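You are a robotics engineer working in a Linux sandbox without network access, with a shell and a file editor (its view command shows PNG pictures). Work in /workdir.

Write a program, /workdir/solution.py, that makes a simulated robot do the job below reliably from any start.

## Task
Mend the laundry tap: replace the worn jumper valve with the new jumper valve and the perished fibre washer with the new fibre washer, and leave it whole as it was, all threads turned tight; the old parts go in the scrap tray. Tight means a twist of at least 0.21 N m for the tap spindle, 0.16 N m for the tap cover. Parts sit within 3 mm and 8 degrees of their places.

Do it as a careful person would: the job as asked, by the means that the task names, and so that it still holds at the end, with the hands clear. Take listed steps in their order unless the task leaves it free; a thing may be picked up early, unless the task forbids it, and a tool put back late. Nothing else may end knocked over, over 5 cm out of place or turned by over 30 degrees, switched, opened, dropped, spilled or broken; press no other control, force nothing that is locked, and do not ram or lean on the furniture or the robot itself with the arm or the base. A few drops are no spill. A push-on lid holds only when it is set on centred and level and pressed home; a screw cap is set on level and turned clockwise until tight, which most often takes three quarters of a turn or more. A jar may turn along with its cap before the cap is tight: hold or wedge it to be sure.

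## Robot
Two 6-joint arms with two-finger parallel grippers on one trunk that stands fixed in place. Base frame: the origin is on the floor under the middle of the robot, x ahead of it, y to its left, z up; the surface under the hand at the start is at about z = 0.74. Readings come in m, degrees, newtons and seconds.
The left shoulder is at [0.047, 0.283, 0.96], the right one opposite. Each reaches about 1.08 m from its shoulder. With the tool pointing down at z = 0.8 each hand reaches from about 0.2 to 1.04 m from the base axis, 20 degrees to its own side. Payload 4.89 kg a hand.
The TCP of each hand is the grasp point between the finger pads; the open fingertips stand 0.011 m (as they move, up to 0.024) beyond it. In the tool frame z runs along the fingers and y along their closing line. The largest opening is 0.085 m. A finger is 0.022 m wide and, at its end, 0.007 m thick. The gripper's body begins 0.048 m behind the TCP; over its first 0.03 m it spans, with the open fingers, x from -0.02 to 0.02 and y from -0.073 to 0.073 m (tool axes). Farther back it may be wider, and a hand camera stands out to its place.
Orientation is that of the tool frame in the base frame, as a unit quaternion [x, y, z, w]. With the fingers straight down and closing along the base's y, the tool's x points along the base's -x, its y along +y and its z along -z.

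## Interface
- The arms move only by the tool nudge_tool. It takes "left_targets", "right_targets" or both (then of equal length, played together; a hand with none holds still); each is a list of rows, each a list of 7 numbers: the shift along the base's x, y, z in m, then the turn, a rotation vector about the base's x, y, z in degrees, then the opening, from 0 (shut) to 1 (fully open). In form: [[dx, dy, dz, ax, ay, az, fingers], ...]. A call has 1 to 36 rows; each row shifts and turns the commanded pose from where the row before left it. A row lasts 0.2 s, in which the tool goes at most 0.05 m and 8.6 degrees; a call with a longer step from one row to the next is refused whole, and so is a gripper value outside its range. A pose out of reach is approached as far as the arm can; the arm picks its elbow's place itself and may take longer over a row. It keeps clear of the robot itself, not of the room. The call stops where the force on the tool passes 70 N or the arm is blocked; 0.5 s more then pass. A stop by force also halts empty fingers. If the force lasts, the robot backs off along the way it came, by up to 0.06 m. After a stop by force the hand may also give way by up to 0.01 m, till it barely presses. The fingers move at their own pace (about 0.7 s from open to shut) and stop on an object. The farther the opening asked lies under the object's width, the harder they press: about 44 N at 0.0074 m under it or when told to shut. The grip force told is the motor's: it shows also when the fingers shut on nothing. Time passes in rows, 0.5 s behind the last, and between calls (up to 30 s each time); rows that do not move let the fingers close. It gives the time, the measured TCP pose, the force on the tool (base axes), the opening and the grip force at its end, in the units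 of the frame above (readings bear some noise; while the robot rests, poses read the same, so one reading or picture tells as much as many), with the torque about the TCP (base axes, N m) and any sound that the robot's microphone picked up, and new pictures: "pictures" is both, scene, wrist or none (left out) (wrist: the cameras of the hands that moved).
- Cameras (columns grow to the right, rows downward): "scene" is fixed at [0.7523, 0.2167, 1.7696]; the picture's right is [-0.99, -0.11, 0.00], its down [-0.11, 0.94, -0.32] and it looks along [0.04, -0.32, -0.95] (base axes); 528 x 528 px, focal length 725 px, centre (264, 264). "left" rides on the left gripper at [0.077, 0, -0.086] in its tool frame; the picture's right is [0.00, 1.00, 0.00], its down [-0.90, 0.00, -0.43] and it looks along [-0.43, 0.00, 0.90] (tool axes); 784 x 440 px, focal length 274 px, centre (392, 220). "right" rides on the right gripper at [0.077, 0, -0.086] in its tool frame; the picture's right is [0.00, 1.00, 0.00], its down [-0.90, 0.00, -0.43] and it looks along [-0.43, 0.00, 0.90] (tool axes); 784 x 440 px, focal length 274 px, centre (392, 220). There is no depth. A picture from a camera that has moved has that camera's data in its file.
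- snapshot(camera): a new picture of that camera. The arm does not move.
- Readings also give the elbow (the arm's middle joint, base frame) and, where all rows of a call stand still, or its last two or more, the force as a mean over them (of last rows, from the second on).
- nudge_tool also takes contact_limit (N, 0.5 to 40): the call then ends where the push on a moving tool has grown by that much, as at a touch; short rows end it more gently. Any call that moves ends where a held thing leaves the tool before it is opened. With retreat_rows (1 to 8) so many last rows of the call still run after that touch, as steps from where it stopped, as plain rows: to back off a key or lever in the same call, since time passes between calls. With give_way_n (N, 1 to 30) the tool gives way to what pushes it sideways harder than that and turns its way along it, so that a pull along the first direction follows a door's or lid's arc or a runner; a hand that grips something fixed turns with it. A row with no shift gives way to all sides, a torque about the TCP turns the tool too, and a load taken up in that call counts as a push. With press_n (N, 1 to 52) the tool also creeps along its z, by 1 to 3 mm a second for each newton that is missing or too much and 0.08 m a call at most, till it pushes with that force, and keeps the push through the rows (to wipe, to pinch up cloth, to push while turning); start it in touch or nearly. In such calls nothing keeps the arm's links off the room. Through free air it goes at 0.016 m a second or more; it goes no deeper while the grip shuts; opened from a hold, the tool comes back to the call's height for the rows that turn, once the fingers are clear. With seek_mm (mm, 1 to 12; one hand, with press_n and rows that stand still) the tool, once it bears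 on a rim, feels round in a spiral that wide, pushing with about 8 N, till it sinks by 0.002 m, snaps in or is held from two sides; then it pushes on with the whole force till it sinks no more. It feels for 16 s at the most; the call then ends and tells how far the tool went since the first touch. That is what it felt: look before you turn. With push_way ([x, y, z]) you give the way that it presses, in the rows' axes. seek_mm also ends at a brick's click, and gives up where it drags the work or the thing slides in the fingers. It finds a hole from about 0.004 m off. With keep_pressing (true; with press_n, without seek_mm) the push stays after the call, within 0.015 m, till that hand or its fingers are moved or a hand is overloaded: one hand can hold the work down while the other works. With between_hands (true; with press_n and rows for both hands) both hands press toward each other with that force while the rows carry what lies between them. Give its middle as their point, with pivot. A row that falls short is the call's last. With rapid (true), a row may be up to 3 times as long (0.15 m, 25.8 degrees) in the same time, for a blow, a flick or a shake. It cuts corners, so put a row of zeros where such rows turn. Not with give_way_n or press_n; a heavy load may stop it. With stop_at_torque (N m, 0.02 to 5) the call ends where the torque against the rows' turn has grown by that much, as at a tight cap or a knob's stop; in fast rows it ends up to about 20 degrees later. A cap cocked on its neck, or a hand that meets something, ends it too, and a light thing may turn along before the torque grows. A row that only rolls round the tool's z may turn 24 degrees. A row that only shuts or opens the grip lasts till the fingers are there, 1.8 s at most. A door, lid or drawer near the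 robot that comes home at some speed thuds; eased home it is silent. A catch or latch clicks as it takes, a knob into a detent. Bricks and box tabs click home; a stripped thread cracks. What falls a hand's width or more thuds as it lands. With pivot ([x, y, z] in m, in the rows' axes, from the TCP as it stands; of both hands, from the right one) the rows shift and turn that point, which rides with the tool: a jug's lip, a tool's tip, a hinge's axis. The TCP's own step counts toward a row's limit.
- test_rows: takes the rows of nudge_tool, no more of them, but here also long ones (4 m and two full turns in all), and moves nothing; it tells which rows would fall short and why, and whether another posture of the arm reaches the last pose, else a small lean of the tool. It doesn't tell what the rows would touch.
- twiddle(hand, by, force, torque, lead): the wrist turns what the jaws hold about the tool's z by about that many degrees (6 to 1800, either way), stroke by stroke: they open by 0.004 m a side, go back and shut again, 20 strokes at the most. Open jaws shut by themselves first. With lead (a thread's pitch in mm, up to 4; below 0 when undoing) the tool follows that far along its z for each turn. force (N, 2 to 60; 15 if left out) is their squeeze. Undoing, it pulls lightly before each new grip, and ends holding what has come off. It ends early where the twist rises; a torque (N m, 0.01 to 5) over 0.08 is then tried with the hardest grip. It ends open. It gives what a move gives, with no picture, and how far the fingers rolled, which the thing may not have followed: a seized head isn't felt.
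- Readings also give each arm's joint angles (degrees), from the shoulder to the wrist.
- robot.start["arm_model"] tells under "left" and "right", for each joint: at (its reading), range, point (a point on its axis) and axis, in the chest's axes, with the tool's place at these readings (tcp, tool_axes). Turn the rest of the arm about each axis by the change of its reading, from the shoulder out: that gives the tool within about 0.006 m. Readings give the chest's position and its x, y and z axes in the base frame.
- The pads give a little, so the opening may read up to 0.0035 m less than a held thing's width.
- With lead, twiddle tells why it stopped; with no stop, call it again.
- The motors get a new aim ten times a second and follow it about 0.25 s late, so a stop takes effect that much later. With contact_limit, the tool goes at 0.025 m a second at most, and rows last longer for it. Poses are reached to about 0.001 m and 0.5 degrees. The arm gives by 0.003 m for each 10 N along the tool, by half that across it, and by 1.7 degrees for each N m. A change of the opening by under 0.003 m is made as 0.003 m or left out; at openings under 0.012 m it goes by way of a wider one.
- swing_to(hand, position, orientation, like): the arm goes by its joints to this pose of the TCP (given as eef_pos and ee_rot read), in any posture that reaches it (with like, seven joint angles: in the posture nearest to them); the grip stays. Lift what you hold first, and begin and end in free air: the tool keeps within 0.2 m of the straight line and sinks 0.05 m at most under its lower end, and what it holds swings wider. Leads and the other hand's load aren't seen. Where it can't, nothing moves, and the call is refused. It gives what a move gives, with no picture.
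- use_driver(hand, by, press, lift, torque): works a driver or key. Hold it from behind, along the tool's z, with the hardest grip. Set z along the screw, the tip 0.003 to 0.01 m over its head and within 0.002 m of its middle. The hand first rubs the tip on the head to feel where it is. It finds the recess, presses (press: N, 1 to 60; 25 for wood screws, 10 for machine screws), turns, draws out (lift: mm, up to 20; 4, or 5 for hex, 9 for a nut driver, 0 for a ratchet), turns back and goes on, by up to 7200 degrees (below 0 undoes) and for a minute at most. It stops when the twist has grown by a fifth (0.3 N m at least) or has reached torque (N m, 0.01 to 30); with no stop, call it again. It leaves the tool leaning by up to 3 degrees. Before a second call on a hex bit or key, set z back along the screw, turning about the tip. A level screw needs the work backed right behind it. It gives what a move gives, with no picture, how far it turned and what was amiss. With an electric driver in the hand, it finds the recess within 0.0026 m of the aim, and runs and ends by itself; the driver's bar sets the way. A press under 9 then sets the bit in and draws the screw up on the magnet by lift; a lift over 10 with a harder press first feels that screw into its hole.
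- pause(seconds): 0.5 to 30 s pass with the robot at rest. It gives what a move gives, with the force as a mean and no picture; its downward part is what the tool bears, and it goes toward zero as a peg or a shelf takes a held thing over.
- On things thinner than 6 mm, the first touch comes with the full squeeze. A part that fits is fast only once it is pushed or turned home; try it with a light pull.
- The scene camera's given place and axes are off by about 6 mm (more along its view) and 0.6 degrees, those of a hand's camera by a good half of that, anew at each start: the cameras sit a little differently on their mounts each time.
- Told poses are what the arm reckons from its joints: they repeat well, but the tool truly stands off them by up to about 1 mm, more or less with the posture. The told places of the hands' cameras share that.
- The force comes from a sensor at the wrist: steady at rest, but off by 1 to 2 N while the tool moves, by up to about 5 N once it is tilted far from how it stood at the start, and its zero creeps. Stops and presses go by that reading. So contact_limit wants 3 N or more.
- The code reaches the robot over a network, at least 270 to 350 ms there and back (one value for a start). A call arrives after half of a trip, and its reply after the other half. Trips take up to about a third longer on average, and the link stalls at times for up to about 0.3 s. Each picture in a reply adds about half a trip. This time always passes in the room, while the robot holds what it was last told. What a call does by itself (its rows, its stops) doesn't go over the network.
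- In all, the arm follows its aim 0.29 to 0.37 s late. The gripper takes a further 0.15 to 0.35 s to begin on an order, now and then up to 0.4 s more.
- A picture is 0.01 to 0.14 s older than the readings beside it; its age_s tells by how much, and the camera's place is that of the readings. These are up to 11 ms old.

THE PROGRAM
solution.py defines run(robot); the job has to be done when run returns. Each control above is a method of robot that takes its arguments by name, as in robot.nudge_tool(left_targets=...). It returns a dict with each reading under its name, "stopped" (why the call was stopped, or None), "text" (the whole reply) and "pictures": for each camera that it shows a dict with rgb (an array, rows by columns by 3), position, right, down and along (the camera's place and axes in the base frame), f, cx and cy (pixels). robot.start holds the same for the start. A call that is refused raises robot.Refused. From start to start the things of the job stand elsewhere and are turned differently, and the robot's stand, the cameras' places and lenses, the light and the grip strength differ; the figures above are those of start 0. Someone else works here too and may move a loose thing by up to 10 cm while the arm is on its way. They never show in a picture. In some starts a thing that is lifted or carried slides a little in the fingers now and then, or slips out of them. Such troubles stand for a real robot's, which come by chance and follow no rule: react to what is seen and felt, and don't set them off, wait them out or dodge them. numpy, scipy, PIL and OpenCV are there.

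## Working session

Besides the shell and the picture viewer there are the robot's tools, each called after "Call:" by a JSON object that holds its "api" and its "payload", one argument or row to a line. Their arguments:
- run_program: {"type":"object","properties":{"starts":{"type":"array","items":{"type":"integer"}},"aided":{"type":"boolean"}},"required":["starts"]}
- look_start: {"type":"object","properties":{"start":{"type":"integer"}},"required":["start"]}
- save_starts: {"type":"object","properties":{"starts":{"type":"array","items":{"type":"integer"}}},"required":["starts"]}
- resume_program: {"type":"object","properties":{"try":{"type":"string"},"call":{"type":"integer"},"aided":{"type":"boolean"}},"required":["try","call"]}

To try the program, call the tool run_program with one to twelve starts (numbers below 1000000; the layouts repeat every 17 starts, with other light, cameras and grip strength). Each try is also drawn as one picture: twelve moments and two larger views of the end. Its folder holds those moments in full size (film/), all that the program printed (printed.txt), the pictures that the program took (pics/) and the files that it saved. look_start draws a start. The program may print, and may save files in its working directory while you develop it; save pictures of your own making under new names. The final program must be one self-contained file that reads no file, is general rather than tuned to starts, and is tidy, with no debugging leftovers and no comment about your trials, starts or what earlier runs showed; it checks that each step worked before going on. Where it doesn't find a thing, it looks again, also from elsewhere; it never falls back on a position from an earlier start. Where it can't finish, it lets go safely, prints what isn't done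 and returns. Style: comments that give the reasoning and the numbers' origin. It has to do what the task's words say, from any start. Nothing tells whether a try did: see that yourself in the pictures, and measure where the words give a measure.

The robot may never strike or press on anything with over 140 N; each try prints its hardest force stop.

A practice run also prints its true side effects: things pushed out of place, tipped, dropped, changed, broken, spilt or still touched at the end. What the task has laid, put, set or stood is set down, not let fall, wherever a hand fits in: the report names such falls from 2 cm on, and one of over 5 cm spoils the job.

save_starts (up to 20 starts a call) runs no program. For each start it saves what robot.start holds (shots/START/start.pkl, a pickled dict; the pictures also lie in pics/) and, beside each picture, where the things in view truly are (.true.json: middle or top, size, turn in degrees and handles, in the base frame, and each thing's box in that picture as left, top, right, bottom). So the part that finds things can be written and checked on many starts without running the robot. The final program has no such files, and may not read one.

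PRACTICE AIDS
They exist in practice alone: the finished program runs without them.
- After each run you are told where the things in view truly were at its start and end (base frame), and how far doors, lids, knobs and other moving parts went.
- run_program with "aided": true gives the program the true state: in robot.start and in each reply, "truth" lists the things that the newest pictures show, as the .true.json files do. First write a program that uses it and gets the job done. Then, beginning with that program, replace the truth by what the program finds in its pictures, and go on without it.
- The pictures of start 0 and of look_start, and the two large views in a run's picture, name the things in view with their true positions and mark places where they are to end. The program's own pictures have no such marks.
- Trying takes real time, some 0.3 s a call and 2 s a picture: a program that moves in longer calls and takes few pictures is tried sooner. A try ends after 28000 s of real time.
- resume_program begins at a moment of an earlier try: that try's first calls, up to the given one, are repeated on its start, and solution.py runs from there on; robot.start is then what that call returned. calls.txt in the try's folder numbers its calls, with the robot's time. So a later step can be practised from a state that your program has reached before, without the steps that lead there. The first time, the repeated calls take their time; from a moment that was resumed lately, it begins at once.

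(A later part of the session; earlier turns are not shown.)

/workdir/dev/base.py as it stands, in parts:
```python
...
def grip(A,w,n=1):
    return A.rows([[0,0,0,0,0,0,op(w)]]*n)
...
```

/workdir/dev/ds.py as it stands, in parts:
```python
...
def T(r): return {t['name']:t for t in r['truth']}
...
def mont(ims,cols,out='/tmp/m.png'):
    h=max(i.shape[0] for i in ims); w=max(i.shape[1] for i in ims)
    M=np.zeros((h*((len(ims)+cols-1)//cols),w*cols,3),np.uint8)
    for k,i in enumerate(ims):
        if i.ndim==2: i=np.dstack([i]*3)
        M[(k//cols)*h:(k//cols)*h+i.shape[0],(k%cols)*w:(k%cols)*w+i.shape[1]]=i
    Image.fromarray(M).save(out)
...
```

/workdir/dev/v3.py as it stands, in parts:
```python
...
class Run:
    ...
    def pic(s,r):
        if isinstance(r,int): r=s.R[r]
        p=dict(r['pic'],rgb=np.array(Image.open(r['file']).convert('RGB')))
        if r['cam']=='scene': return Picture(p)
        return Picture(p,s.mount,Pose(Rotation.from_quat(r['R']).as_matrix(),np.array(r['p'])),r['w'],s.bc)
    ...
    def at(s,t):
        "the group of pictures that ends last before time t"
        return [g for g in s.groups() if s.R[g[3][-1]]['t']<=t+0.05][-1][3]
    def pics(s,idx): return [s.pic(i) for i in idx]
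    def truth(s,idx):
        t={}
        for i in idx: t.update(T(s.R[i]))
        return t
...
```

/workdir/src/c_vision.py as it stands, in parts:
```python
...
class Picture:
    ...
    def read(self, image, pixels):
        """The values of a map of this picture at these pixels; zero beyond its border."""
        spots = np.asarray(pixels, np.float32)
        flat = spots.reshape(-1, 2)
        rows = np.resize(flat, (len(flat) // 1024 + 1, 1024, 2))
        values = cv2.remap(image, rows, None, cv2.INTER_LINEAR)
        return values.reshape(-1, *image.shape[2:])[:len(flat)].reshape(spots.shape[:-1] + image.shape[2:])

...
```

```bash
cd /workdir && ls dev/extra* && grep -n "FORCED\|Setback\|Stopped" runs/035_start266/log.txt && awk '/===== scrap perished/{c++} c>=1' runs/035_start266/log.txt | head -50 | cut -c1-190
```

```text
dev/extra_drops.py
62: 257.9 FORCED DROP ('tap cover', 'off') [-36.1 -11.4 202.7] yaw 150 F [-0.6 -0.7 0.5] Tz 0.01 w 56.7
63:Setback: forced drop of tap cover
134: 587.5 FORCED DROP ('perished fibre washer', 'off') [-219.5 -76.2 202.6] yaw -45 F [-0.8 -1.0 -0.5] Tz -0.03 w 43.0
135:Setback: forced drop of perished fibre washer
152:Setback: the fingers didn't close on the perished fibre washer
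214:Setback: the tap spindle has slid in the fingers
 545.9 ===== scrap perished fibre washer
 555.8    follow [0.0 -0.0] 0.2 0.49
 555.8    seen? True perished fibre washer [1236.20 0.60 4678.74 0.88] at [0.4 0.1 80.9] tilt 2 yaw 1 ERR [0.3 -0.7 0.4] true tilt 0
 555.8 found perished fibre washer at [0.3 0.2 80.7] tilt 0 yaw 0 ERR [0.3 -0.6 0.2] true tilt 0 cpu 0.5
 566.2 tray [-265.3 -79.5 -0.0] 2 [0.7 -0.3 -11.0]
 566.2 plan grip [0.3 0.2 98.7] yaw -0 lean [0 0] pitch 0 open 54 place [-264.8 -91.5 26.5] yaw -45 lean [0 0] tilt 0
 571.5    still True brown tol 4 near 322 best 322
 577.5    feel False [0.4 1.0 98.4] yaw -0 F [-0.8 -0.8 0.6] Tz 0.00 w 54.2
 580.5    closed [-0.0 0.2 98.6] yaw -0 F [-0.6 -1.0 0.3] Tz -0.01 w 37.4
 582.8    feel False [-0.1 -0.0 126.1] yaw -0 F [-1.0 -1.0 -0.2] Tz -0.05 w 37.4
 587.5    sent {}  [-219.5 -76.2 202.6] yaw -45 F [-0.8 -1.0 -0.5] Tz -0.03 w 43.0 ['heard: thud']
 587.5 FORCED DROP ('perished fibre washer', 'off') [-219.5 -76.2 202.6] yaw -45 F [-0.8 -1.0 -0.5] Tz -0.03 w 43.0
Setback: forced drop of perished fibre washer
 589.2 recover [-219.5 -76.1 202.6] yaw -45 F [-0.6 -1.0 -0.3] Tz -0.03 w 0.0
 593.3    feel False [-219.4 -76.0 231.5] yaw -45 F [-0.9 -0.7 -0.5] Tz -0.03 w 11.9
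 607.5    follow [0.1 0.2] 0.1 0.49
 607.5    seen? False perished fibre washer [1269.70 0.26 4657.22 0.02] at [-0.3 0.2 80.9] tilt 4 yaw 2 ERR [184.8 75.5 81.4] true tilt 0
 607.5    seen? False perished fibre washer [898.92 0.24 2704.50 0.03] at [7.3 -8.4 88.3] tilt 72 yaw -60 ERR [193.1 65.6 87.7] true tilt 0
 631.1 stock tray ('[0.554 -0.198 0.749]', 2) leaflet ('[0.722 -0.335 0.740]', -8) cpu 2.0
 631.1    seen? False perished fibre washer [640.36 0.42 767.20 0.47] at [233.3 -115.8 5.5] tilt 36 yaw 151 ERR [417.5 -40.5 5.7] true tilt 0
 631.1    seen? False perished fibre washer [586.45 0.48 838.75 0.31] at [161.8 -26.1 0.6] tilt 11 yaw -118 ERR [346.8 48.8 1.1] true tilt 0
 631.1    seen? True perished fibre washer [796.00 0.67 1449.14 0.93] at [-185.2 -75.5 -0.5] tilt 1 yaw -120 ERR [-0.1 -0.3 -0.0] true tilt 0
 644.4    seen? True perished fibre washer [885.07 0.65 2659.53 0.88] at [-184.6 -75.3 -0.9] tilt 3 yaw -118 ERR [0.4 -0.1 -0.4] true tilt 0
 644.4    seen? True perished fibre washer [890.60 0.67 2659.48 0.88] at [-184.4 -75.2 -0.9] tilt 3 yaw 1 ERR [0.7 0.0 -0.4] true tilt 0
 644.4 found perished fibre washer at [-184.4 -75.3 -0.0] tilt 0 yaw 0 ERR [0.6 -0.0 0.5] true tilt 0 cpu 6.8
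 654.5 tray [-265.4 -79.5 -0.0] 2 [0.7 -0.3 -11.0]
 654.5 plan grip [-184.4 -75.3 23.0] yaw -45 lean [0 0] pitch 0 open 47 place [-264.9 -91.5 27.0] yaw -45 lean [0 0] tilt 0
 659.6    still True brown tol 4 near 251 best 251
 664.2    feel False [-184.7 -75.7 23.7] yaw -45 F [-0.8 -0.6 0.6] Tz 0.00 w 47.3
Setback: the fingers didn't close on the perished fibre washer
 669.4 recover [-182.7 -74.2 26.1] yaw -45 F [1.1 0.5 5.7] Tz 0.00 w 0.0
 673.9    feel False [-184.4 -75.1 52.7] yaw -45 F [-0.8 -0.4 -0.5] Tz -0.03 w 11.9
 688.2    seen? True perished fibre washer [885.77 0.64 2637.03 0.89] at [-183.9 -75.1 -1.7] tilt 5 yaw 1 ERR [1.0 -0.8 -1.2] true tilt 0
 688.2    seen? True perished fibre washer [888.13 0.65 2637.05 0.89] at [-183.9 -75.1 -1.7] tilt 4 yaw 2 ERR [1.0 -0.8 -1.2] true tilt 0
 688.2 found perished fibre washer at [-184.1 -74.8 -0.0] tilt 0 yaw 0 ERR [0.9 -0.5 0.5] true tilt 0 cpu 1.0
 698.3 tray [-265.4 -79.6 -0.0] 2 [0.6 -0.4 -11.0]
 698.3 plan grip [-184.1 -74.8 23.0] yaw -45 lean [0 0] pitch 0 open 47 place [-264.9 -91.6 27.0] yaw -45 lean [0 0] tilt 0
 702.6    still True brown tol 4 near 248 best 248
 708.4    feel False [-183.9 -74.9 23.1] yaw -45 F [-1.0 -0.4 0.4] Tz -0.03 w 47.3
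 710.1    closed [-183.9 -74.8 23.2] yaw -45 F [-1.1 -0.3 0.3] Tz -0.03 w 37.4
 712.5    feel False [-184.0 -74.8 48.0] yaw -45 F [-1.6 -0.7 -0.4] Tz -0.02 w 37.4
 717.5    feel True [-264.6 -91.9 26.9] yaw -45 F [-1.2 -0.9 0.5] Tz -0.01 w 37.4
 729.6    seen? True perished fibre washer [729.25 0.89 3181.02 0.89] at [-264.7 -92.0 2.1] tilt 0 yaw -2 ERR [0.3 -0.7 -1.4] true tilt 0
 729.6 found perished fibre washer at [-264.7 -92.0 4.0] tilt 0 yaw 0 ERR [0.3 -0.7 0.5] true tilt 0 cpu 0.2
 738.6 tray [-265.4 -79.4 -0.0] 2 [0.7 -0.2 -11.0]
 738.6 ===== fit jumper valve
 748.4    seen? True jumper valve [558.87 0.63 1551.30 0.79] at [-254.0 107.2 0.4] tilt 0 yaw 1 ERR [0.1 -0.5 0.3] true tilt 0
 748.4 found jumper valve at [-253.9 107.3 0.0] tilt 0 yaw 0 ERR [0.1 -0.4 -0.1] true tilt 0 cpu 0.2
 752.6    still True brass tol 4 near 140 best 140
 758.9    feel False [-253.6 107.6 44.0] yaw -0 F [-1.1 -0.6 0.4] Tz -0.02 w 21.7
```

```bash
cd /workdir && grep -n "FORCED\|Setback\|Stopped" runs/035_start268/log.txt && awk '/===== scrap worn/{c++} c>=1' runs/035_start268/log.txt | head -42 | cut -c1-190; tail -22 runs/035_start268/printed.txt | cut -c1-400
```

```text
84: 364.2 FORCED DROP ('tap spindle', 'off') [-208.5 -117.3 202.9] yaw 0 F [0.7 0.3 -0.6] Tz 0.00 w 34.0
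85:Setback: forced drop of tap spindle
125: 576.9 FORCED DROP ('worn jumper valve', 'off') [-109.5 9.5 202.7] yaw -0 F [0.1 0.1 -0.2] Tz 0.01 w 10.9
126:Setback: forced drop of worn jumper valve
 530.5 ===== scrap worn jumper valve
 544.8    follow [0.0 0.2] 0.1 0.49
 544.8    seen? True worn jumper valve [435.98 0.45 1535.14 0.82] at [0.3 -0.1 66.0] tilt 0 yaw 6 ERR [0.4 -1.5 -0.8] true tilt 0
 544.8 found worn jumper valve at [0.3 0.0 66.0] tilt 0 yaw -0 ERR [0.4 -1.5 -0.8] true tilt 0 cpu 0.5
 554.4 tray [-162.1 11.7 -0.0] -89 [-0.0 -0.8 -11.7]
 554.4 plan grip [0.3 0.0 110.5] yaw -0 lean [0 0] pitch 0 open 22 place [-132.1 12.3 48.5] yaw 0 lean [0 0] tilt 0
 559.2    still True verdigris tol 4 near 48 best 48
 565.4    feel False [-0.3 0.1 111.1] yaw -0 F [0.1 0.5 -0.2] Tz 0.01 w 21.5
 570.5    closed [0.5 0.5 110.4] yaw -0 F [0.4 0.3 -0.3] Tz 0.00 w 6.3
 572.6    feel False [0.7 0.4 132.6] yaw -0 F [0.9 0.1 -0.4] Tz -0.01 w 6.3
 576.9    sent {}  [-109.5 9.5 202.7] yaw -0 F [0.1 0.1 -0.2] Tz 0.01 w 10.9 ['heard: thud']
 576.9 FORCED DROP ('worn jumper valve', 'off') [-109.5 9.5 202.7] yaw -0 F [0.1 0.1 -0.2] Tz 0.01 w 10.9
Setback: forced drop of worn jumper valve
 578.6 recover [-109.5 9.6 202.7] yaw -0 F [0.4 0.1 0.0] Tz 0.01 w 0.0
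 582.6    feel False [-109.5 9.5 232.5] yaw -0 F [0.4 -0.1 -1.4] Tz -0.03 w 11.9
 596.8    follow [-0.1 -0.0] 0.1 0.50
 596.8    seen? False worn jumper valve [385.78 0.19 1306.08 0.00] at [0.1 -0.2 62.8] tilt 1 yaw 1 ERR [201.3 -6.5 70.0] true tilt 101
 596.8    seen? False worn jumper valve [385.78 0.19 1306.08 0.00] at [0.1 -0.2 62.8] tilt 1 yaw 1 ERR [201.3 -6.5 70.0] true tilt 101
 620.2 stock tray ('[0.658 -0.108 0.748]', -89) leaflet ('[0.686 -0.374 0.739]', 2) cpu 2.0
 620.2    seen? False worn jumper valve [150.68 0.59 197.74 0.00] at [-62.9 -59.7 -3.7] tilt 85 yaw 80 ERR [138.1 -48.4 -12.9] true tilt 101
 620.2    seen? False worn jumper valve [210.56 0.30 511.50 0.25] at [-213.0 3.7 2.6] tilt 89 yaw 99 ERR [-15.5 14.7 -7.9] true tilt 101
 620.2    seen? False worn jumper valve [152.24 0.13 199.01 0.00] at [-187.8 16.5 -11.0] tilt 10 yaw -180 ERR [10.3 9.0 -4.1] true tilt 101
 620.2    seen? False worn jumper valve [44.85 0.72 99.73 0.00] at [-140.7 54.4 -3.6] tilt 88 yaw -90 ERR [60.9 30.1 -13.8] true tilt 101
 620.2    seen? False worn jumper valve [378.17 0.25 723.17 0.00] at [-108.7 49.7 11.0] tilt 52 yaw -157 ERR [79.9 36.6 11.2] true tilt 101
 620.2    seen? True worn jumper valve [373.23 0.54 673.00 0.66] at [-184.0 6.2 13.9] tilt 102 yaw -8 ERR [-0.5 -0.5 -0.5] true tilt 101
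 620.2    seen? False worn jumper valve [486.14 0.25 686.77 0.40] at [-187.7 4.6 5.6] tilt 16 yaw 120 ERR [11.4 2.4 12.1] true tilt 101
 620.2    seen? False worn jumper valve [154.30 0.00 232.31 0.00] at [-170.5 7.5 -7.6] tilt 18 yaw -0 ERR [36.1 1.2 -1.3] true tilt 101
 620.2    seen? False worn jumper valve [320.98 0.21 557.07 0.00] at [-102.8 -22.4 9.7] tilt 85 yaw 146 ERR [80.5 -29.9 0.4] true tilt 101
 640.6    seen? True worn jumper valve [491.47 0.67 1609.23 0.60] at [-183.6 6.1 12.5] tilt 101 yaw 14 ERR [-0.1 -0.5 -1.6] true tilt 101
 640.6    seen? True worn jumper valve [492.31 0.67 1603.93 0.60] at [-183.6 6.0 12.4] tilt 101 yaw 20 ERR [-0.1 -0.6 -1.6] true tilt 101
 640.6 found worn jumper valve at [-183.6 6.0 12.4] tilt 101 yaw 20 ERR [-0.1 -0.6 -1.6] true tilt 101 cpu 14.4
 650.5 tray [-162.0 11.6 -0.0] -89 [0.1 -0.9 -11.7]
 650.5 plan grip [-202.1 5.9 28.3] yaw 0 lean [0 -5] pitch 96 open 22 place [-133.0 12.1 29.5] yaw 0 lean [0 -5] tilt 101
 656.6    still True verdigris tol 4 near 92 best 92
 659.8    feel True [-202.2 5.3 28.9] yaw 0 F [0.7 0.3 0.7] Tz 0.03 w 22.4
 663.9    closed [-201.9 5.7 30.0] yaw 0 F [0.0 -0.2 -0.9] Tz 0.01 w 5.9
 666.2    feel False [-201.9 5.6 55.0] yaw 0 F [0.4 0.6 -1.1] Tz -0.01 w 5.9
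 671.2    feel True [-132.6 12.5 29.8] yaw 0 F [0.4 -0.1 0.7] Tz 0.03 w 5.9
 684.2    seen? True worn jumper valve [520.47 0.61 1630.63 0.62] at [-113.7 12.4 12.5] tilt 100 yaw -7 ERR [-0.2 -1.2 -1.5] true tilt 101
 684.2    seen? True worn jumper valve [520.47 0.61 1630.63 0.62] at [-113.7 12.4 12.5] tilt 100 yaw -7 ERR [-0.2 -1.2 -1.5] true tilt 101
 684.2 found worn jumper valve at [-113.6 12.5 13.7] tilt 101 yaw 0 ERR [-0.1 -1.0 -0.4] true tilt 101 cpu 1.2
 694.3 tray [-161.9 11.6 -0.0] -89 [0.2 -1.0 -11.7]
Setback: forced drop of tap spindle
Setback: forced drop of worn jumper valve
The tap is mended.
```

```bash
cd /workdir && grep -n "FORCED\|Setback\|Stopped\|SHOVED" runs/035_start267/log.txt | cut -c1-170; grep "found" runs/035_start267/log.txt | tail -12 | cut -c1-150; echo; grep -n "FORCED\|Setback\|Stopped\|SHOVED" runs/035_start272/log.txt| cut -c1-170; tail -62 runs/035_start272/log.txt | cut -c1-170
```

```text
85: 382.5 FORCED DROP ('tap spindle', 'off') [-82.3 -75.6 202.7] yaw 0 F [0.2 0.2 0.2] Tz 0.00 w 34.0
86:Setback: forced drop of tap spindle
100:Setback: no way was found to take the tap spindle and set it down
105:Setback: no way was found to take the tap spindle and set it down
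110:Setback: no way was found to take the tap spindle and set it down
115:Setback: no way was found to take the tap spindle and set it down
120:Setback: no way was found to take the tap spindle and set it down
125:Setback: no way was found to take the tap spindle and set it down
130:Setback: no way was found to take the tap spindle and set it down
133:Stopped, as the tap spindle couldn't be brought to its place. Not done: take off the tap spindle; put the worn jumper valve in the tray; put the perished fibre washer
 513.7 found tap spindle at [-84.5 -76.6 14.5] tilt 90 yaw 80 ERR [0.1 -0.3 0.6] true tilt 90 cpu 0.3
Setback: no way was found to take the tap spindle and set it down
 560.7 found tap spindle at [-84.6 -76.4 14.5] tilt 90 yaw 22 ERR [0.0 -0.2 0.6] true tilt 90 cpu 0.3
Setback: no way was found to take the tap spindle and set it down
 607.8 found tap spindle at [-84.6 -76.7 14.5] tilt 90 yaw 39 ERR [-0.0 -0.3 0.6] true tilt 90 cpu 0.3
Setback: no way was found to take the tap spindle and set it down
 654.7 found tap spindle at [-84.6 -76.6 14.5] tilt 90 yaw 86 ERR [-0.0 -0.3 0.6] true tilt 90 cpu 0.3
Setback: no way was found to take the tap spindle and set it down
 701.7 found tap spindle at [-84.5 -76.9 14.5] tilt 90 yaw -141 ERR [0.1 -0.2 0.6] true tilt 90 cpu 0.3
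Setback: no way was found to take the tap spindle and set it down
 748.7 found tap spindle at [-84.5 -76.8 14.5] tilt 90 yaw 109 ERR [0.1 -0.4 0.6] true tilt 90 cpu 0.3
Setback: no way was found to take the tap spindle and set it down

160: 682.6 FORCED DROP ('tap spindle', 'on') [-39.6 -57.1 203.5] yaw -0 F [-0.8 -1.0 0.6] Tz -0.01 w 33.8
161:Setback: forced drop of tap spindle
186:Setback: stopped in row 5 (right hand): the held thing left the tool; the commanded pose is now the measured one
227:Stopped, as the tap spindle wasn't found. Not done: fit the tap spindle; fit the tap cover; fit the cross handle; fit the tap button; check that the worn jumper valve
 754.2    seen? True tap spindle [1289.49 0.46 4511.02 0.84] at [-61.8 -89.8 13.4] tilt 90 yaw -78 ERR [0.0 -0.7 -0.1] true tilt 90
 754.2    seen? True tap spindle [1315.68 0.47 4511.72 0.84] at [-61.8 -89.7 13.4] tilt 90 yaw -21 ERR [0.0 -0.7 -0.0] true tilt 90
 754.2 found tap spindle at [-62.0 -89.8 14.5] tilt 90 yaw -62 ERR [-0.1 -0.7 0.9] true tilt 90 cpu 20.8
 754.2 plan grip [-57.6 -101.6 25.5] yaw -70 lean [-0 -0] pitch -90 open 49 place [-246.3 -33.5 25.5] yaw 120 lean [0 0] tilt 90
 766.5    still True brass tol 4 near 262 best 262
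 773.8    feel False [-58.4 -101.2 25.5] yaw -70 F [-0.7 -1.8 0.6] Tz 0.01 w 49.3
 779.9    closed [-58.4 -101.3 25.6] yaw -70 F [-0.6 -1.7 0.7] Tz 0.00 w 32.8
 782.4    feel False [-58.5 -101.5 51.0] yaw -70 F [-0.6 -1.6 -1.2] Tz -0.02 w 32.8
 789.6    feel True [-245.6 -33.7 25.7] yaw 120 F [-0.7 -1.6 1.1] Tz 0.01 w 32.8
 802.2    seen? True tap spindle [1334.09 0.49 4730.21 0.78] at [-239.5 -44.1 12.9] tilt 90 yaw 83 ERR [-0.2 0.4 -0.5] true tilt 90
 802.2    seen? True tap spindle [1334.09 0.49 4730.21 0.78] at [-239.5 -44.1 12.9] tilt 90 yaw 83 ERR [-0.2 0.4 -0.5] true tilt 90
 802.2 found tap spindle at [-239.7 -44.0 14.5] tilt 90 yaw 128 ERR [-0.4 0.5 0.9] true tilt 90 cpu 4.1
 802.2 plan grip [-251.0 -24.2 25.9] yaw -60 lean [-26 -15] pitch 60 open 49 place [-209.0 58.0 22.8] yaw -105 lean [58 -16] tilt 0
 812.5    still True brass tol 4 near 224 best 224
 820.4    feel False [-251.8 -23.8 26.8] yaw -60 F [0.3 -1.0 0.2] Tz 0.04 w 49.3
 826.7    closed [-251.6 -23.8 26.0] yaw -60 F [0.2 -0.1 0.3] Tz 0.01 w 32.8
 829.1    feel False [-251.5 -24.1 51.0] yaw -60 F [0.4 -0.9 -1.3] Tz 0.00 w 32.8
Setback: stopped in row 5 (right hand): the held thing left the tool; the commanded pose is now the measured one
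 831.0 recover [-251.9 -23.9 200.8] yaw -61 F [-0.3 -0.7 -0.3] Tz 0.04 w 0.0
 835.3    feel False [-259.6 -11.0 226.1] yaw -61 F [-0.3 -1.2 0.2] Tz 0.06 w 11.9
 850.5    seen? False tap spindle [1317.93 0.03 4843.90 0.00] at [-238.6 -43.6 14.5] tilt 88 yaw 54 ERR [-62.3 17.3 -9.1] true tilt 61
 850.5    seen? False tap spindle [1392.79 0.08 5054.41 0.40] at [-238.5 -25.9 23.5] tilt 68 yaw -84 ERR [-25.9 -19.7 11.4] true tilt 61
 877.6 stock tray ('[0.593 -0.199 0.749]', 76) leaflet ('[0.906 -0.274 0.740]', -6) cpu 2.3
 877.6    seen? False tap spindle [1002.94 0.20 2374.65 0.97] at [-215.7 -44.1 -6.6] tilt 32 yaw 33 ERR [-5.7 -3.5 -2.4] true tilt 61
 877.6    seen? False tap spindle [790.62 0.20 1221.97 0.03] at [174.3 -24.3 -9.0] tilt 37 yaw -139 ERR [348.2 7.0 -6.3] true tilt 61
 877.6    seen? False tap spindle [1357.07 0.16 3930.02 0.43] at [-23.9 -4.7 93.8] tilt 94 yaw 107 ERR [204.1 30.0 67.0] true tilt 61
 877.6    seen? False tap spindle [818.50 0.16 2011.18 1.00] at [-196.4 -180.1 26.1] tilt 119 yaw -135 ERR [8.4 -120.4 -15.1] true tilt 61
 877.6    seen? False tap spindle [985.31 0.14 2377.27 0.91] at [-201.6 -126.6 37.7] tilt 131 yaw 3 ERR [-31.5 -103.2 -9.3] true tilt 61
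 877.6    seen? False tap spindle [893.97 0.12 2292.63 1.00] at [-250.4 -139.7 52.4] tilt 152 yaw 75 ERR [-50.6 -122.9 -2.1] true tilt 61
 877.6    seen? False tap spindle [812.94 0.18 1993.62 0.99] at [-277.8 -161.2 27.2] tilt 123 yaw -77 ERR [-81.8 -100.6 -15.6] true tilt 61
 877.6    seen? False tap spindle [1015.04 0.20 2583.21 0.89] at [-192.8 -120.8 65.2] tilt 166 yaw 140 ERR [-5.8 -93.3 7.7] true tilt 61
 877.6    seen? False tap spindle [1027.18 0.20 2712.00 0.98] at [-192.7 -120.9 64.8] tilt 159 yaw -42 ERR [-10.0 -93.3 8.5] true tilt 61
 877.6    seen? False tap spindle [694.89 0.16 1825.41 1.00] at [-277.5 -89.5 11.6] tilt 99 yaw 86 ERR [-51.1 -67.0 -18.2] true tilt 61
 877.6    seen? False tap spindle [750.21 0.15 2247.98 1.00] at [-270.4 -87.6 26.6] tilt 122 yaw 105 ERR [-50.0 -67.5 -16.1] true tilt 61
 929.6 stock tray ('[0.593 -0.200 0.749]', 76) leaflet ('[0.906 -0.274 0.740]', -6) cpu 1.9
 929.6    seen? False tap spindle [1014.45 0.19 2453.60 0.96] at [-216.2 -44.9 -6.7] tilt 33 yaw 45 ERR [-5.7 -4.1 -2.8] true tilt 61
 929.6    seen? False tap spindle [794.23 0.21 1354.35 0.05] at [167.8 -19.4 -9.6] tilt 35 yaw -96 ERR [344.8 3.5 -6.3] true tilt 61
 929.6    seen? False tap spindle [1174.72 0.16 3481.27 0.38] at [-6.8 -19.8 83.9] tilt 84 yaw 60 ERR [196.3 44.8 62.7] true tilt 61
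 929.6    seen? False tap spindle [670.35 0.17 1708.62 1.00] at [-170.1 -150.1 13.6] tilt 106 yaw -67 ERR [-7.5 -109.9 -20.2] true tilt 61
 929.6    seen? False tap spindle [978.08 0.14 2361.19 0.93] at [-218.9 -113.1 34.3] tilt 127 yaw 81 ERR [-24.5 -108.3 -10.6] true tilt 61
 929.6    seen? False tap spindle [1017.70 0.17 2550.85 0.93] at [-210.2 -131.7 49.0] tilt 149 yaw -1 ERR [-33.6 -98.4 -4.6] true tilt 61
 929.6    seen? False tap spindle [806.85 0.26 1875.27 1.00] at [-280.0 -164.2 21.5] tilt 112 yaw -139 ERR [-79.7 -101.2 -15.6] true tilt 61
 929.6    seen? False tap spindle [875.15 0.21 2100.97 0.99] at [-166.7 -121.7 27.0] tilt 118 yaw -31 ERR [-0.8 -79.6 -13.6] true tilt 61
 929.6    seen? False tap spindle [988.26 0.19 2614.24 0.91] at [-218.4 -105.8 57.2] tilt 159 yaw 138 ERR [-12.1 -73.5 0.9] true tilt 61
 929.6    seen? False tap spindle [831.13 0.19 1915.57 0.99] at [-278.7 -88.3 15.0] tilt 102 yaw 88 ERR [-52.8 -66.4 -16.8] true tilt 61
 929.6    seen? False tap spindle [920.08 0.16 2221.53 1.00] at [-259.6 -83.5 20.7] tilt 108 yaw 20 ERR [-78.6 -81.0 -14.7] true tilt 61
 983.7 stock tray ('[0.593 -0.200 0.749]', 76) leaflet ('[0.906 -0.276 0.740]', -6) cpu 2.5
 983.7    seen? False tap spindle [865.06 0.16 2095.20 0.95] at [-219.9 -45.0 27.2] tilt 125 yaw -150 ERR [0.4 -3.4 -16.9] true tilt 61
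 983.7    seen? False tap spindle [846.00 0.23 1120.12 0.09] at [169.0 -24.4 -8.3] tilt 36 yaw 178 ERR [343.3 7.0 -5.3] true tilt 61
 983.7    seen? False tap spindle [1251.31 0.15 3674.80 0.35] at [6.8 14.6 90.6] tilt 102 yaw 74 ERR [186.7 16.5 59.1] true tilt 61
 983.7    seen? False tap spindle [689.64 0.15 1649.77 1.00] at [-178.0 -109.6 14.3] tilt 109 yaw 17 ERR [12.9 -109.5 -21.5] true tilt 61
 983.7    seen? False tap spindle [899.71 0.18 1877.42 0.80] at [-209.3 -125.0 31.3] tilt 131 yaw 41 ERR [-33.6 -110.7 -15.7] true tilt 61
 983.7    seen? False tap spindle [922.15 0.19 1971.10 0.87] at [-209.1 -124.9 31.3] tilt 130 yaw 12 ERR [-34.1 -110.3 -15.4] true tilt 61
 983.7    seen? False tap spindle [738.33 0.23 1806.57 1.00] at [-282.6 -164.1 17.5] tilt 108 yaw -168 ERR [-79.8 -101.0 -17.6] true tilt 61
 983.7    seen? False tap spindle [906.98 0.17 2035.06 0.94] at [-175.8 -118.2 30.8] tilt 120 yaw -63 ERR [-9.7 -77.4 -10.8] true tilt 61
 983.7    seen? False tap spindle [870.73 0.21 1946.89 0.96] at [-174.7 -119.5 34.6] tilt 133 yaw -52 ERR [-3.4 -78.3 -13.3] true tilt 61
 983.7    seen? False tap spindle [772.68 0.18 2157.22 0.99] at [-273.6 -86.8 26.1] tilt 120 yaw 104 ERR [-52.3 -66.7 -15.3] true tilt 61
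 983.7    seen? False tap spindle [791.57 0.17 2062.27 0.99] at [-273.6 -87.6 25.7] tilt 118 yaw 98 ERR [-51.6 -67.1 -14.7] true tilt 61
Stopped, as the tap spindle wasn't found. Not done: fit the tap spindle; fit the tap cover; fit the cross handle; fit the tap button; check that the worn jumper valve is 
 983.7 recover [-199.9 -0.1 212.6] yaw 145 F [-0.8 -0.9 -0.4] Tz -0.01 w 85.3
1018.1    feel False [-199.8 -0.4 242.3] yaw 145 F [-1.5 -2.1 -0.4] Tz -0.01 w 85.3
1025.1 cpu total 204
```

```bash
cd /workdir && cat > /tmp/a5.py <<'E'
exec(open('/workdir/dev/v3.py').read())
ims=[]
r=Run('035_start267'); idx=r.at(748.7); print(idx)
for p in r.pics(idx): ims.append(p.rgb[:400,130:650])
r=Run('035_start272'); idx=r.at(850.5); print(idx)
for p in r.pics(idx): ims.append(p.rgb[:400,130:650])
mont(ims,3,'/tmp/o.png')
print({k:(v.get('centre'),v.get('tilt')) for k,v in r.truth(idx).items()})
E
timeout 100 python -u /tmp/a5.py
```

```text
[73, 74, 75]
[118, 119, 120]
{'jumper valve': ([0.82, -0.068, 0.833], 0), 'fibre washer': ([0.819, -0.068, 0.831], 0), 'cross handle': ([0.656, -0.097, 0.759], 0), 'tap spindle': ([0.626, -0.1, 0.774], 61), 'tap cover': ([0.689, -0.026, 0.772], 0), 'tap button': ([0.704, -0.14, 0.755], 0), 'worn jumper valve': ([0.563, -0.193, 0.771], 0), 'perished fibre washer': ([0.604, -0.203, 0.754], 0), 'tap scrap': (None, None), 'scrap tray': ([0.593, -0.2, 0.76], 0), 'apricot towel': ([0.364, -0.07, 0.759], None), 'towel basket': ([0.365, -0.078, 0.757], 0), 'tap body': ([0.839, -0.068, 0.79], 0), 'tap board': ([0.82, -0.093, 0.753], 0), 'tap leaflet': ([0.903, -0.37, 0.873], 0)}
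```

View /tmp/o.png

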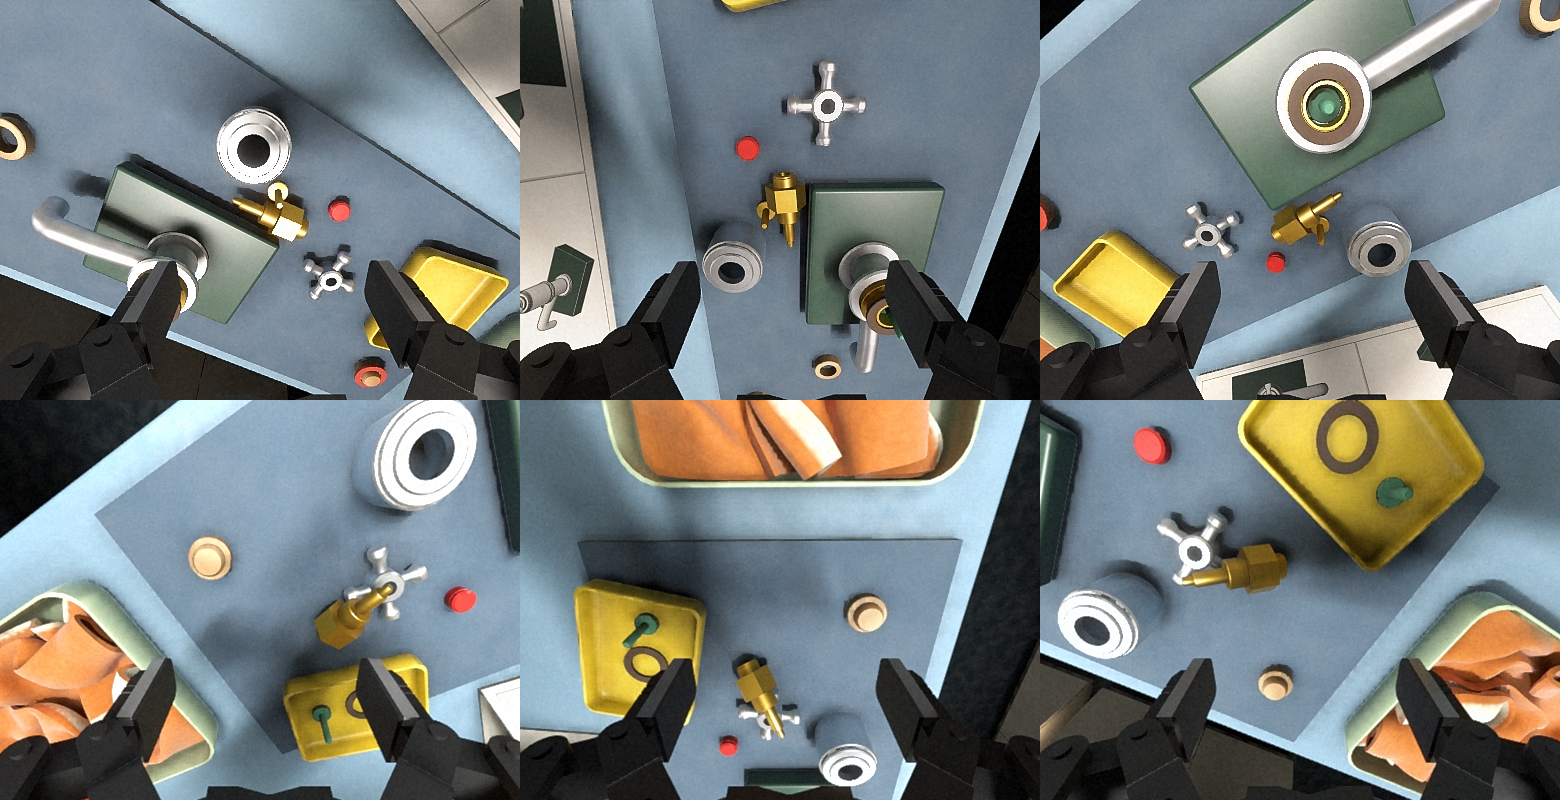

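```bash
cd /workdir && grep -n -B12 -A3 "doesn't go into" runs/035_start271/log.txt | cut -c1-200 | grep -v "seen?"; echo; grep -n -B6 -A14 "met something" runs/035_start275/log.txt | cut -c1-170
```

```text
147- 637.6    still True brass tol 4 near 143 best 143
148- 643.9    feel False [-64.8 -119.6 44.6] yaw -0 F [0.6 -1.0 0.6] Tz 0.00 w 22.0
149- 645.7    closed [-64.8 -119.6 44.7] yaw -0 F [0.5 -1.0 0.5] Tz 0.00 w 6.3
150- 648.0    feel False [-65.0 -119.7 69.3] yaw -0 F [-0.3 -1.6 -0.2] Tz -0.02 w 5.9
151- 650.9    still True None tol 4 near 993 best 993
152- 653.9    feel True [-0.2 0.1 119.9] yaw 0 F [-0.1 -1.1 1.3] Tz -0.01 w 5.9
153- 671.4    sent {'press_n': 8, 'seek_mm': 3}  [-0.8 -2.1 117.9] yaw -1 F [2.3 3.2 6.6] Tz 0.01 w 6.3 ['the right tool went since the first touch: [-0.0007, -0.0022, -0.0021]']
154- 672.7    feel True [-1.1 -2.2 117.9] yaw 0 F [1.2 2.2 1.8] Tz -0.02 w 6.3
155- 690.2    sent {'press_n': 8, 'seek_mm': 3}  [1.4 0.9 115.7] yaw -0 F [-4.7 0.7 10.5] Tz -0.02 w 6.3 ['the right tool went since the first touch: [0.0025, 0.0031, -0.0019]']
156- 691.6    feel True [2.3 0.3 115.8] yaw 0 F [-1.6 0.5 2.0] Tz 0.00 w 6.3
157- 701.4    sent {'press_n': 8, 'seek_mm': 3} it sank and bears again, or is held from two side [1.8 -2.3 115.0] yaw 1 F [-1.5 0.4 -0.9] Tz -0.02 w 6.3 ['the right tool went since the first touch: [
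158- 702.8    feel True [1.7 -2.2 114.9] yaw 1 F [-0.4 -0.7 -0.2] Tz -0.01 w 6.3
159:Setback: the jumper valve doesn't go into its place
160- 702.8 recover [1.7 -2.2 114.9] yaw 1 F [-0.4 -0.7 -0.2] Tz -0.01 w 6.3
161- 707.6    feel True [-64.6 -120.5 50.1] yaw 0 F [-0.1 -0.9 1.7] Tz -0.02 w 5.9
162- 714.8    feel False [-64.4 -120.2 106.8] yaw 0 F [-0.4 -0.7 1.2] Tz -0.02 w 33.9
--
165- 733.0    still True brass tol 4 near 134 best 134
166- 739.2    feel False [-66.5 -120.0 44.6] yaw -0 F [0.2 -1.0 1.5] Tz 0.00 w 22.4
167- 744.2    closed [-65.6 -119.9 44.9] yaw -0 F [-0.6 -0.4 0.5] Tz -0.02 w 5.9
168- 746.5    feel False [-65.6 -119.9 70.3] yaw -0 F [-0.3 -0.6 0.0] Tz -0.03 w 5.9
169- 752.9    still True None tol 4 near 999 best 999
170- 755.8    feel True [0.6 -0.0 119.9] yaw -0 F [-0.8 -1.4 1.2] Tz -0.01 w 5.9
171- 773.4    sent {'press_n': 8, 'seek_mm': 3}  [-0.3 -2.2 117.7] yaw -1 F [3.8 2.6 7.6] Tz -0.04 w 6.3 ['the right tool went since the first touch: [-0.0006, -0.0019, -0.002]']
172- 774.7    feel True [-0.6 -2.4 117.7] yaw -0 F [2.3 1.8 0.7] Tz -0.02 w 6.3
173- 792.2    sent {'press_n': 8, 'seek_mm': 3}  [0.7 -0.2 115.7] yaw 2 F [-1.8 -0.5 7.0] Tz -0.02 w 6.3 ['the right tool went since the first touch: [0.0015, 0.0017, -0.0022]']
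174- 793.6    feel True [0.9 -1.2 115.7] yaw 1 F [-0.4 0.9 0.5] Tz -0.04 w 6.3
175- 805.1    sent {'press_n': 8, 'seek_mm': 3} it sank and bears again, or is held from two side [-0.8 2.1 114.9] yaw 1 F [0.8 -1.5 0.9] Tz -0.03 w 6.3 ['the right tool went since the first touch: [-
176- 806.4    feel True [-0.7 1.8 114.9] yaw 1 F [0.7 -1.1 0.3] Tz -0.03 w 6.3
177:Setback: the jumper valve doesn't go into its place
178- 806.4 recover [-0.7 1.8 114.9] yaw 1 F [0.7 -1.1 0.3] Tz -0.03 w 6.3
179- 811.3    feel True [-65.5 -119.4 48.6] yaw 0 F [0.0 -0.2 1.3] Tz -0.01 w 6.3
180- 818.2    feel False [-64.8 -119.2 105.0] yaw 0 F [-0.4 0.0 0.3] Tz -0.04 w 33.9

241-1085.4    seen? True tap button [307.05 0.68 661.12 0.72] at [160.5 -68.0 -3.3] tilt 6 yaw 149 ERR [0.8 -1.3 -3.1] true tilt 0
242-1085.4    seen? True tap button [313.84 0.70 662.60 0.72] at [160.4 -67.7 -3.1] tilt 5 yaw -122 ERR [0.8 -1.2 -2.9] true tilt 0
243-1085.4 found tap button at [160.4 -67.7 -3.1] tilt 5 yaw -122 ERR [0.8 -1.2 -2.9] true tilt 0 cpu 6.0
244-1085.4 plan grip [154.8 -66.5 23.2] yaw -6 lean [-3 -16] pitch -12 open 34 place [-164.6 57.0 26.7] yaw 0 lean [0 -12] tilt 0
245-1120.3    still True red tol 4 near 119 best 119
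246-1124.1    feel True [153.0 -65.7 29.8] yaw -6 F [1.3 0.3 1.6] Tz -0.02 w 34.6
247:Setback: the fingers met something on the way to the tap button
248-1124.1 recover [153.0 -65.7 29.8] yaw -6 F [1.3 0.3 1.6] Tz -0.02 w 34.6
249-1128.2    feel False [143.7 -64.2 58.5] yaw -6 F [1.9 0.2 0.5] Tz -0.01 w 46.4
250-1143.5    seen? True tap button [312.63 0.68 659.10 0.72] at [160.5 -67.7 -3.7] tilt 5 yaw -123 ERR [0.8 -1.2 -3.5] true tilt 0
251-1143.5 found tap button at [159.3 -67.4 -0.0] tilt 0 yaw -0 ERR [0.1 -1.1 0.2] true tilt 0 cpu 0.3
252-1143.5 plan grip [156.2 -69.2 26.3] yaw 30 lean [6 -10] pitch -12 open 34 place [-104.5 -99.0 26.3] yaw 0 lean [0 -12] tilt 0
253-1156.3    still True red tol 4 near 122 best 122
254-1159.1    feel False [156.4 -69.3 26.2] yaw 30 F [1.4 0.3 -0.7] Tz 0.02 w 33.6
255-1160.9    closed [156.4 -69.5 26.2] yaw 30 F [1.1 0.5 -0.5] Tz 0.02 w 17.6
256-1163.2    feel False [156.1 -69.6 51.9] yaw 30 F [0.8 0.2 -0.9] Tz 0.02 w 17.6
257-1169.3    feel True [-103.9 -98.4 26.2] yaw 0 F [2.0 1.1 1.6] Tz 0.00 w 17.6
258-1183.3    seen? True tap button [376.36 0.63 1389.28 0.75] at [-99.8 -98.7 -1.3] tilt 2 yaw -30 ERR [-0.2 -0.3 -1.1] true tilt 0
259-1183.3    seen? True tap button [376.39 0.64 1389.27 0.76] at [-100.0 -98.8 -1.3] tilt 1 yaw -0 ERR [-0.3 -0.4 -1.1] true tilt 0
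260-1183.3 found tap button at [-100.0 -98.6 -0.0] tilt 0 yaw 0 ERR [-0.2 -0.3 0.2] true tilt 0 cpu 1.0
261-1188.5    still True red tol 4 near 122 best 122
```

```bash
cd /workdir && sed -n 181,200p runs/035_start271/log.txt | cut -c1-170; grep -c . runs/035_start271/log.txt; grep "Setback" runs/035_start271/log.txt; cat > /tmp/a5.py <<'E'
exec(open('/workdir/dev/v3.py').read())
ims=[]
r=Run('035_start271')
for i,q in enumerate(r.R):
    if q['tag']=='fit' and q['part']=='jumper valve':
        p=r.pic(i); t=T(q).get('jumper valve'); print(q['t'],q['p'],t and (t['centre'],t['tilt']))
        ims.append(cv2.resize(p.rgb[130:330,292:492],None,fx=2,fy=2,interpolation=cv2.INTER_CUBIC))
mont(ims,4,'/tmp/o.png')
E
timeout 100 python -u /tmp/a5.py
```

```text
 832.5    seen? True jumper valve [566.01 0.67 1485.90 0.77] at [-65.5 -119.7 -0.4] tilt 0 yaw -4 ERR [-0.7 0.1 0.4] true tilt 0
 832.5 found jumper valve at [-65.5 -119.7 -0.0] tilt 0 yaw 0 ERR [-0.7 0.2 0.8] true tilt 0 cpu 0.2
 836.6    still True brass tol 4 near 141 best 141
 842.9    feel False [-66.4 -119.7 44.3] yaw 0 F [-0.7 -0.4 0.8] Tz -0.02 w 21.7
 845.8    closed [-65.2 -119.7 44.6] yaw -0 F [-0.1 -0.3 1.2] Tz -0.01 w 6.3
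 848.1    feel False [-65.3 -119.6 70.2] yaw -0 F [0.1 -0.4 0.2] Tz -0.03 w 6.3
 851.0    still True None tol 4 near 969 best 969
 854.5    feel True [0.0 -0.2 110.7] yaw -0 F [0.3 0.4 1.8] Tz 0.00 w 6.3
 866.5    follow [-0.1 -0.2] 0.1 0.54
 866.5    seen? True jumper valve [433.58 0.53 1453.23 0.82] at [-0.1 -0.4 66.2] tilt 0 yaw 3 ERR [-0.4 0.5 1.0] true tilt 0
 866.5    seen? True jumper valve [421.71 0.54 1532.43 0.83] at [-0.1 -0.3 66.2] tilt 0 yaw 2 ERR [-0.3 0.5 1.0] true tilt 0
 866.5 found jumper valve at [-0.2 -0.3 66.0] tilt 0 yaw 0 ERR [-0.4 0.5 0.8] true tilt 0 cpu 2.0
 866.5 ===== fit fibre washer
 877.9    seen? True fibre washer [1078.23 0.69 3251.61 0.94] at [-264.9 49.6 9.2] tilt 1 yaw 118 ERR [-0.1 -0.6 0.6] true tilt 0
 877.9    seen? True fibre washer [1078.53 0.70 3253.33 0.94] at [-264.8 49.6 9.3] tilt 1 yaw 119 ERR [-0.0 -0.6 0.7] true tilt 0
 877.9 found fibre washer at [-264.9 49.6 10.0] tilt 0 yaw 0 ERR [-0.1 -0.6 1.4] true tilt 0 cpu 0.7
 882.8    still True red tol 4 near 327 best 327
 888.6    feel False [-265.0 50.0 27.8] yaw 0 F [0.2 -0.5 0.8] Tz -0.01 w 54.2
 890.8    closed [-265.0 50.1 28.0] yaw 0 F [0.3 -0.7 1.1] Tz -0.02 w 37.4
 893.1    feel False [-264.8 50.0 53.3] yaw 0 F [0.0 0.1 0.9] Tz -0.02 w 37.4
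337
Setback: forced drop of jumper valve
Setback: the jumper valve doesn't go into its place
Setback: the jumper valve doesn't go into its place
Setback: forced drop of fibre washer
Setback: the fingers didn't close on the fibre washer
650.9 [ 0.82 -0.12  0.89] ([0.82, -0.118, 0.853], 1)
752.9 [ 0.82 -0.12  0.89] ([0.819, -0.118, 0.853], 0)
851.0 [ 0.82 -0.12  0.89] ([0.82, -0.119, 0.862], 0)
```

View /tmp/o.png

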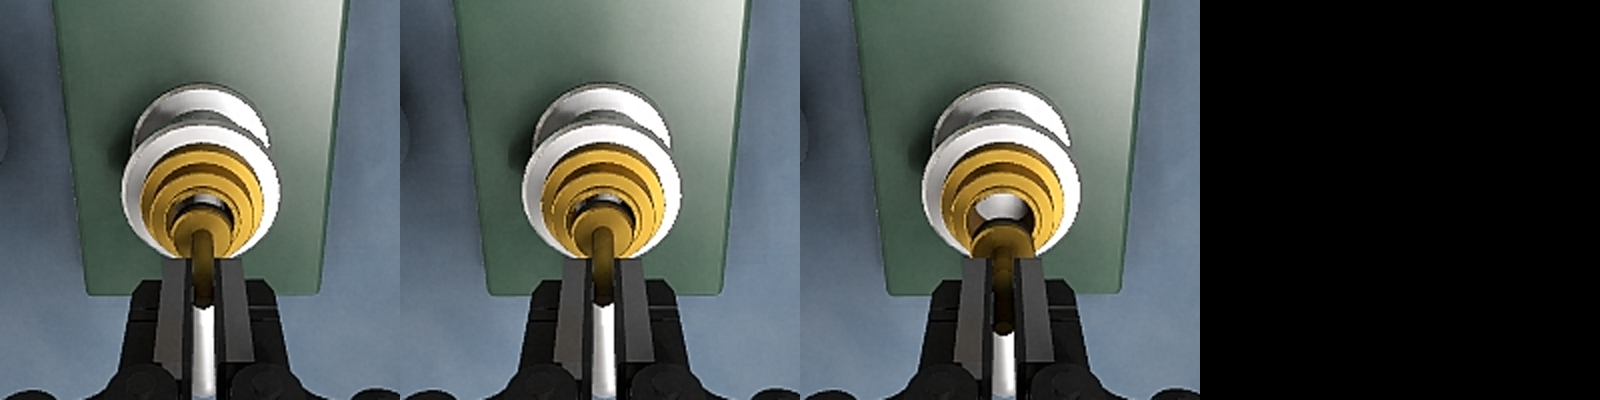

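```bash
cd /workdir && cat > /tmp/a6.py <<'E'
import glob,re,numpy as np
V=lambda s:np.array([float(x) for x in s.split()])
n=0
for f in sorted(glob.glob('runs/03*/log.txt')):
    place=None; part=None
    for l in open(f):
        if '=====' in l: part=l.split('=====')[1].strip()
        m=re.search(r'plan grip.*pitch (\S+).* place \[(.*?)\]',l)
        if m: place=V(m[2]); pitch=m[1]; k=0
        m=re.search(r'feel (True|False) \[(.*?)\]',l)
        if m and place is not None:
            p=V(m[2]); k+=1
            if k>=3 and np.hypot(*(p-place)[:2])<3:
                n+=1
                if abs(p[2]-place[2])>2: print(f[5:18],part,'pitch',pitch,m[1],'dz %.1f'%(p[2]-place[2]))
                place=None
print(n)
E
python /tmp/a6.py; grep -h "^Setback" runs/03[0-5]*/log.txt | sed 's/row [0-9]*/row N/' | cut -c1-100 | sort | uniq -c | sort -rn
```

```text
030_start17/l fit tap spindle pitch 0 True dz 3.1
030_start24/l put_aside tap spindle pitch 0 True dz 4.0
030_start26/l put_aside tap cover pitch 0 True dz 2.4
032_start206/ put_aside tap cover pitch 0 True dz 7.5
032_start214/ put_aside tap cover pitch 0 True dz 2.2
032_start219/ put_aside tap cover pitch 0 True dz 2.2
032_start219/ scrap worn jumper valve pitch 0 True dz 8.9
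033_start242/ put_aside tap cover pitch 0 False dz 118.9
033_start243/ put_aside tap spindle pitch 0 False dz 173.7
033_start247/ put_aside tap cover pitch 0 False dz 118.6
033_start249/ scrap worn jumper valve pitch 0 False dz 177.4
033_start249/ fit tap cover pitch 0 True dz 2.6
033_start251/ put_aside tap cover pitch 0 False dz 91.9
034_start256/ put_aside tap spindle pitch 0 False dz 196.5
034_start257/ scrap perished fibre washer pitch 0 False dz 141.2
034_start258/ put_aside cross handle pitch 0 False dz 175.0
034_start258/ put_aside tap cover pitch 0 True dz 3.6
034_start262/ put_aside tap spindle pitch 0 True dz 5.6
034_start263/ put_aside tap cover pitch 0 True dz 3.5
035_start266/ fit tap spindle pitch 0 True dz 5.1
035_start269/ fit tap spindle pitch 0 True dz 2.8
035_start270/ put_aside cross handle pitch 0 False dz 134.1
035_start270/ put_aside tap spindle pitch 0 True dz 8.0
035_start272/ put_aside tap cover pitch 0 True dz 2.7
035_start273/ put_aside tap cover pitch 0 True dz 3.3
035_start273/ scrap worn jumper valve pitch 0 False dz 142.6
035_start275/ put_aside tap spindle pitch 0 True dz 3.0
351
     12 Setback: forced drop of tap cover
     11 Setback: forced drop of tap spindle
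     10 Setback: forced drop of tap button
     10 Setback: forced drop of cross handle
      9 Setback: the tap button is no longer where it was
      9 Setback: the fingers met something on the way to the jumper valve
      8 Setback: stopped in row N (right hand): the held thing left the tool; the commanded pose is now the 
      8 Setback: no way was found to take the tap spindle and set it down
      7 Setback: the jumper valve is no longer where it was
      7 Setback: the fingers met something on the way to the cross handle
      7 Setback: no way was found to take the perished fibre washer and set it down
      6 Setback: no way was found to take the fibre washer and set it down
      6 Setback: forced drop of worn jumper valve
      6 Setback: forced drop of perished fibre washer
      6 Setback: forced drop of jumper valve
      4 Setback: forced drop of fibre washer
      3 Setback: no way was found to take the tap button and set it down
      2 Setback: the tap spindle has slid in the fingers
      2 Setback: the jumper valve doesn't go into its place
      1 Setback: the tap spindle doesn't go into its place
      1 Setback: the tap cover has slid in the fingers
      1 Setback: the place for the tap spindle isn't as it was
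      1 Setback: the fingers met something on the way to the tap button
      1 Setback: the fingers didn't close on the perished fibre washer
      1 Setback: the fingers didn't close on the fibre washer
      1 Setback: the fibre washer is no longer where it was
      1 Setback: the fibre washer doesn't go into its place
```

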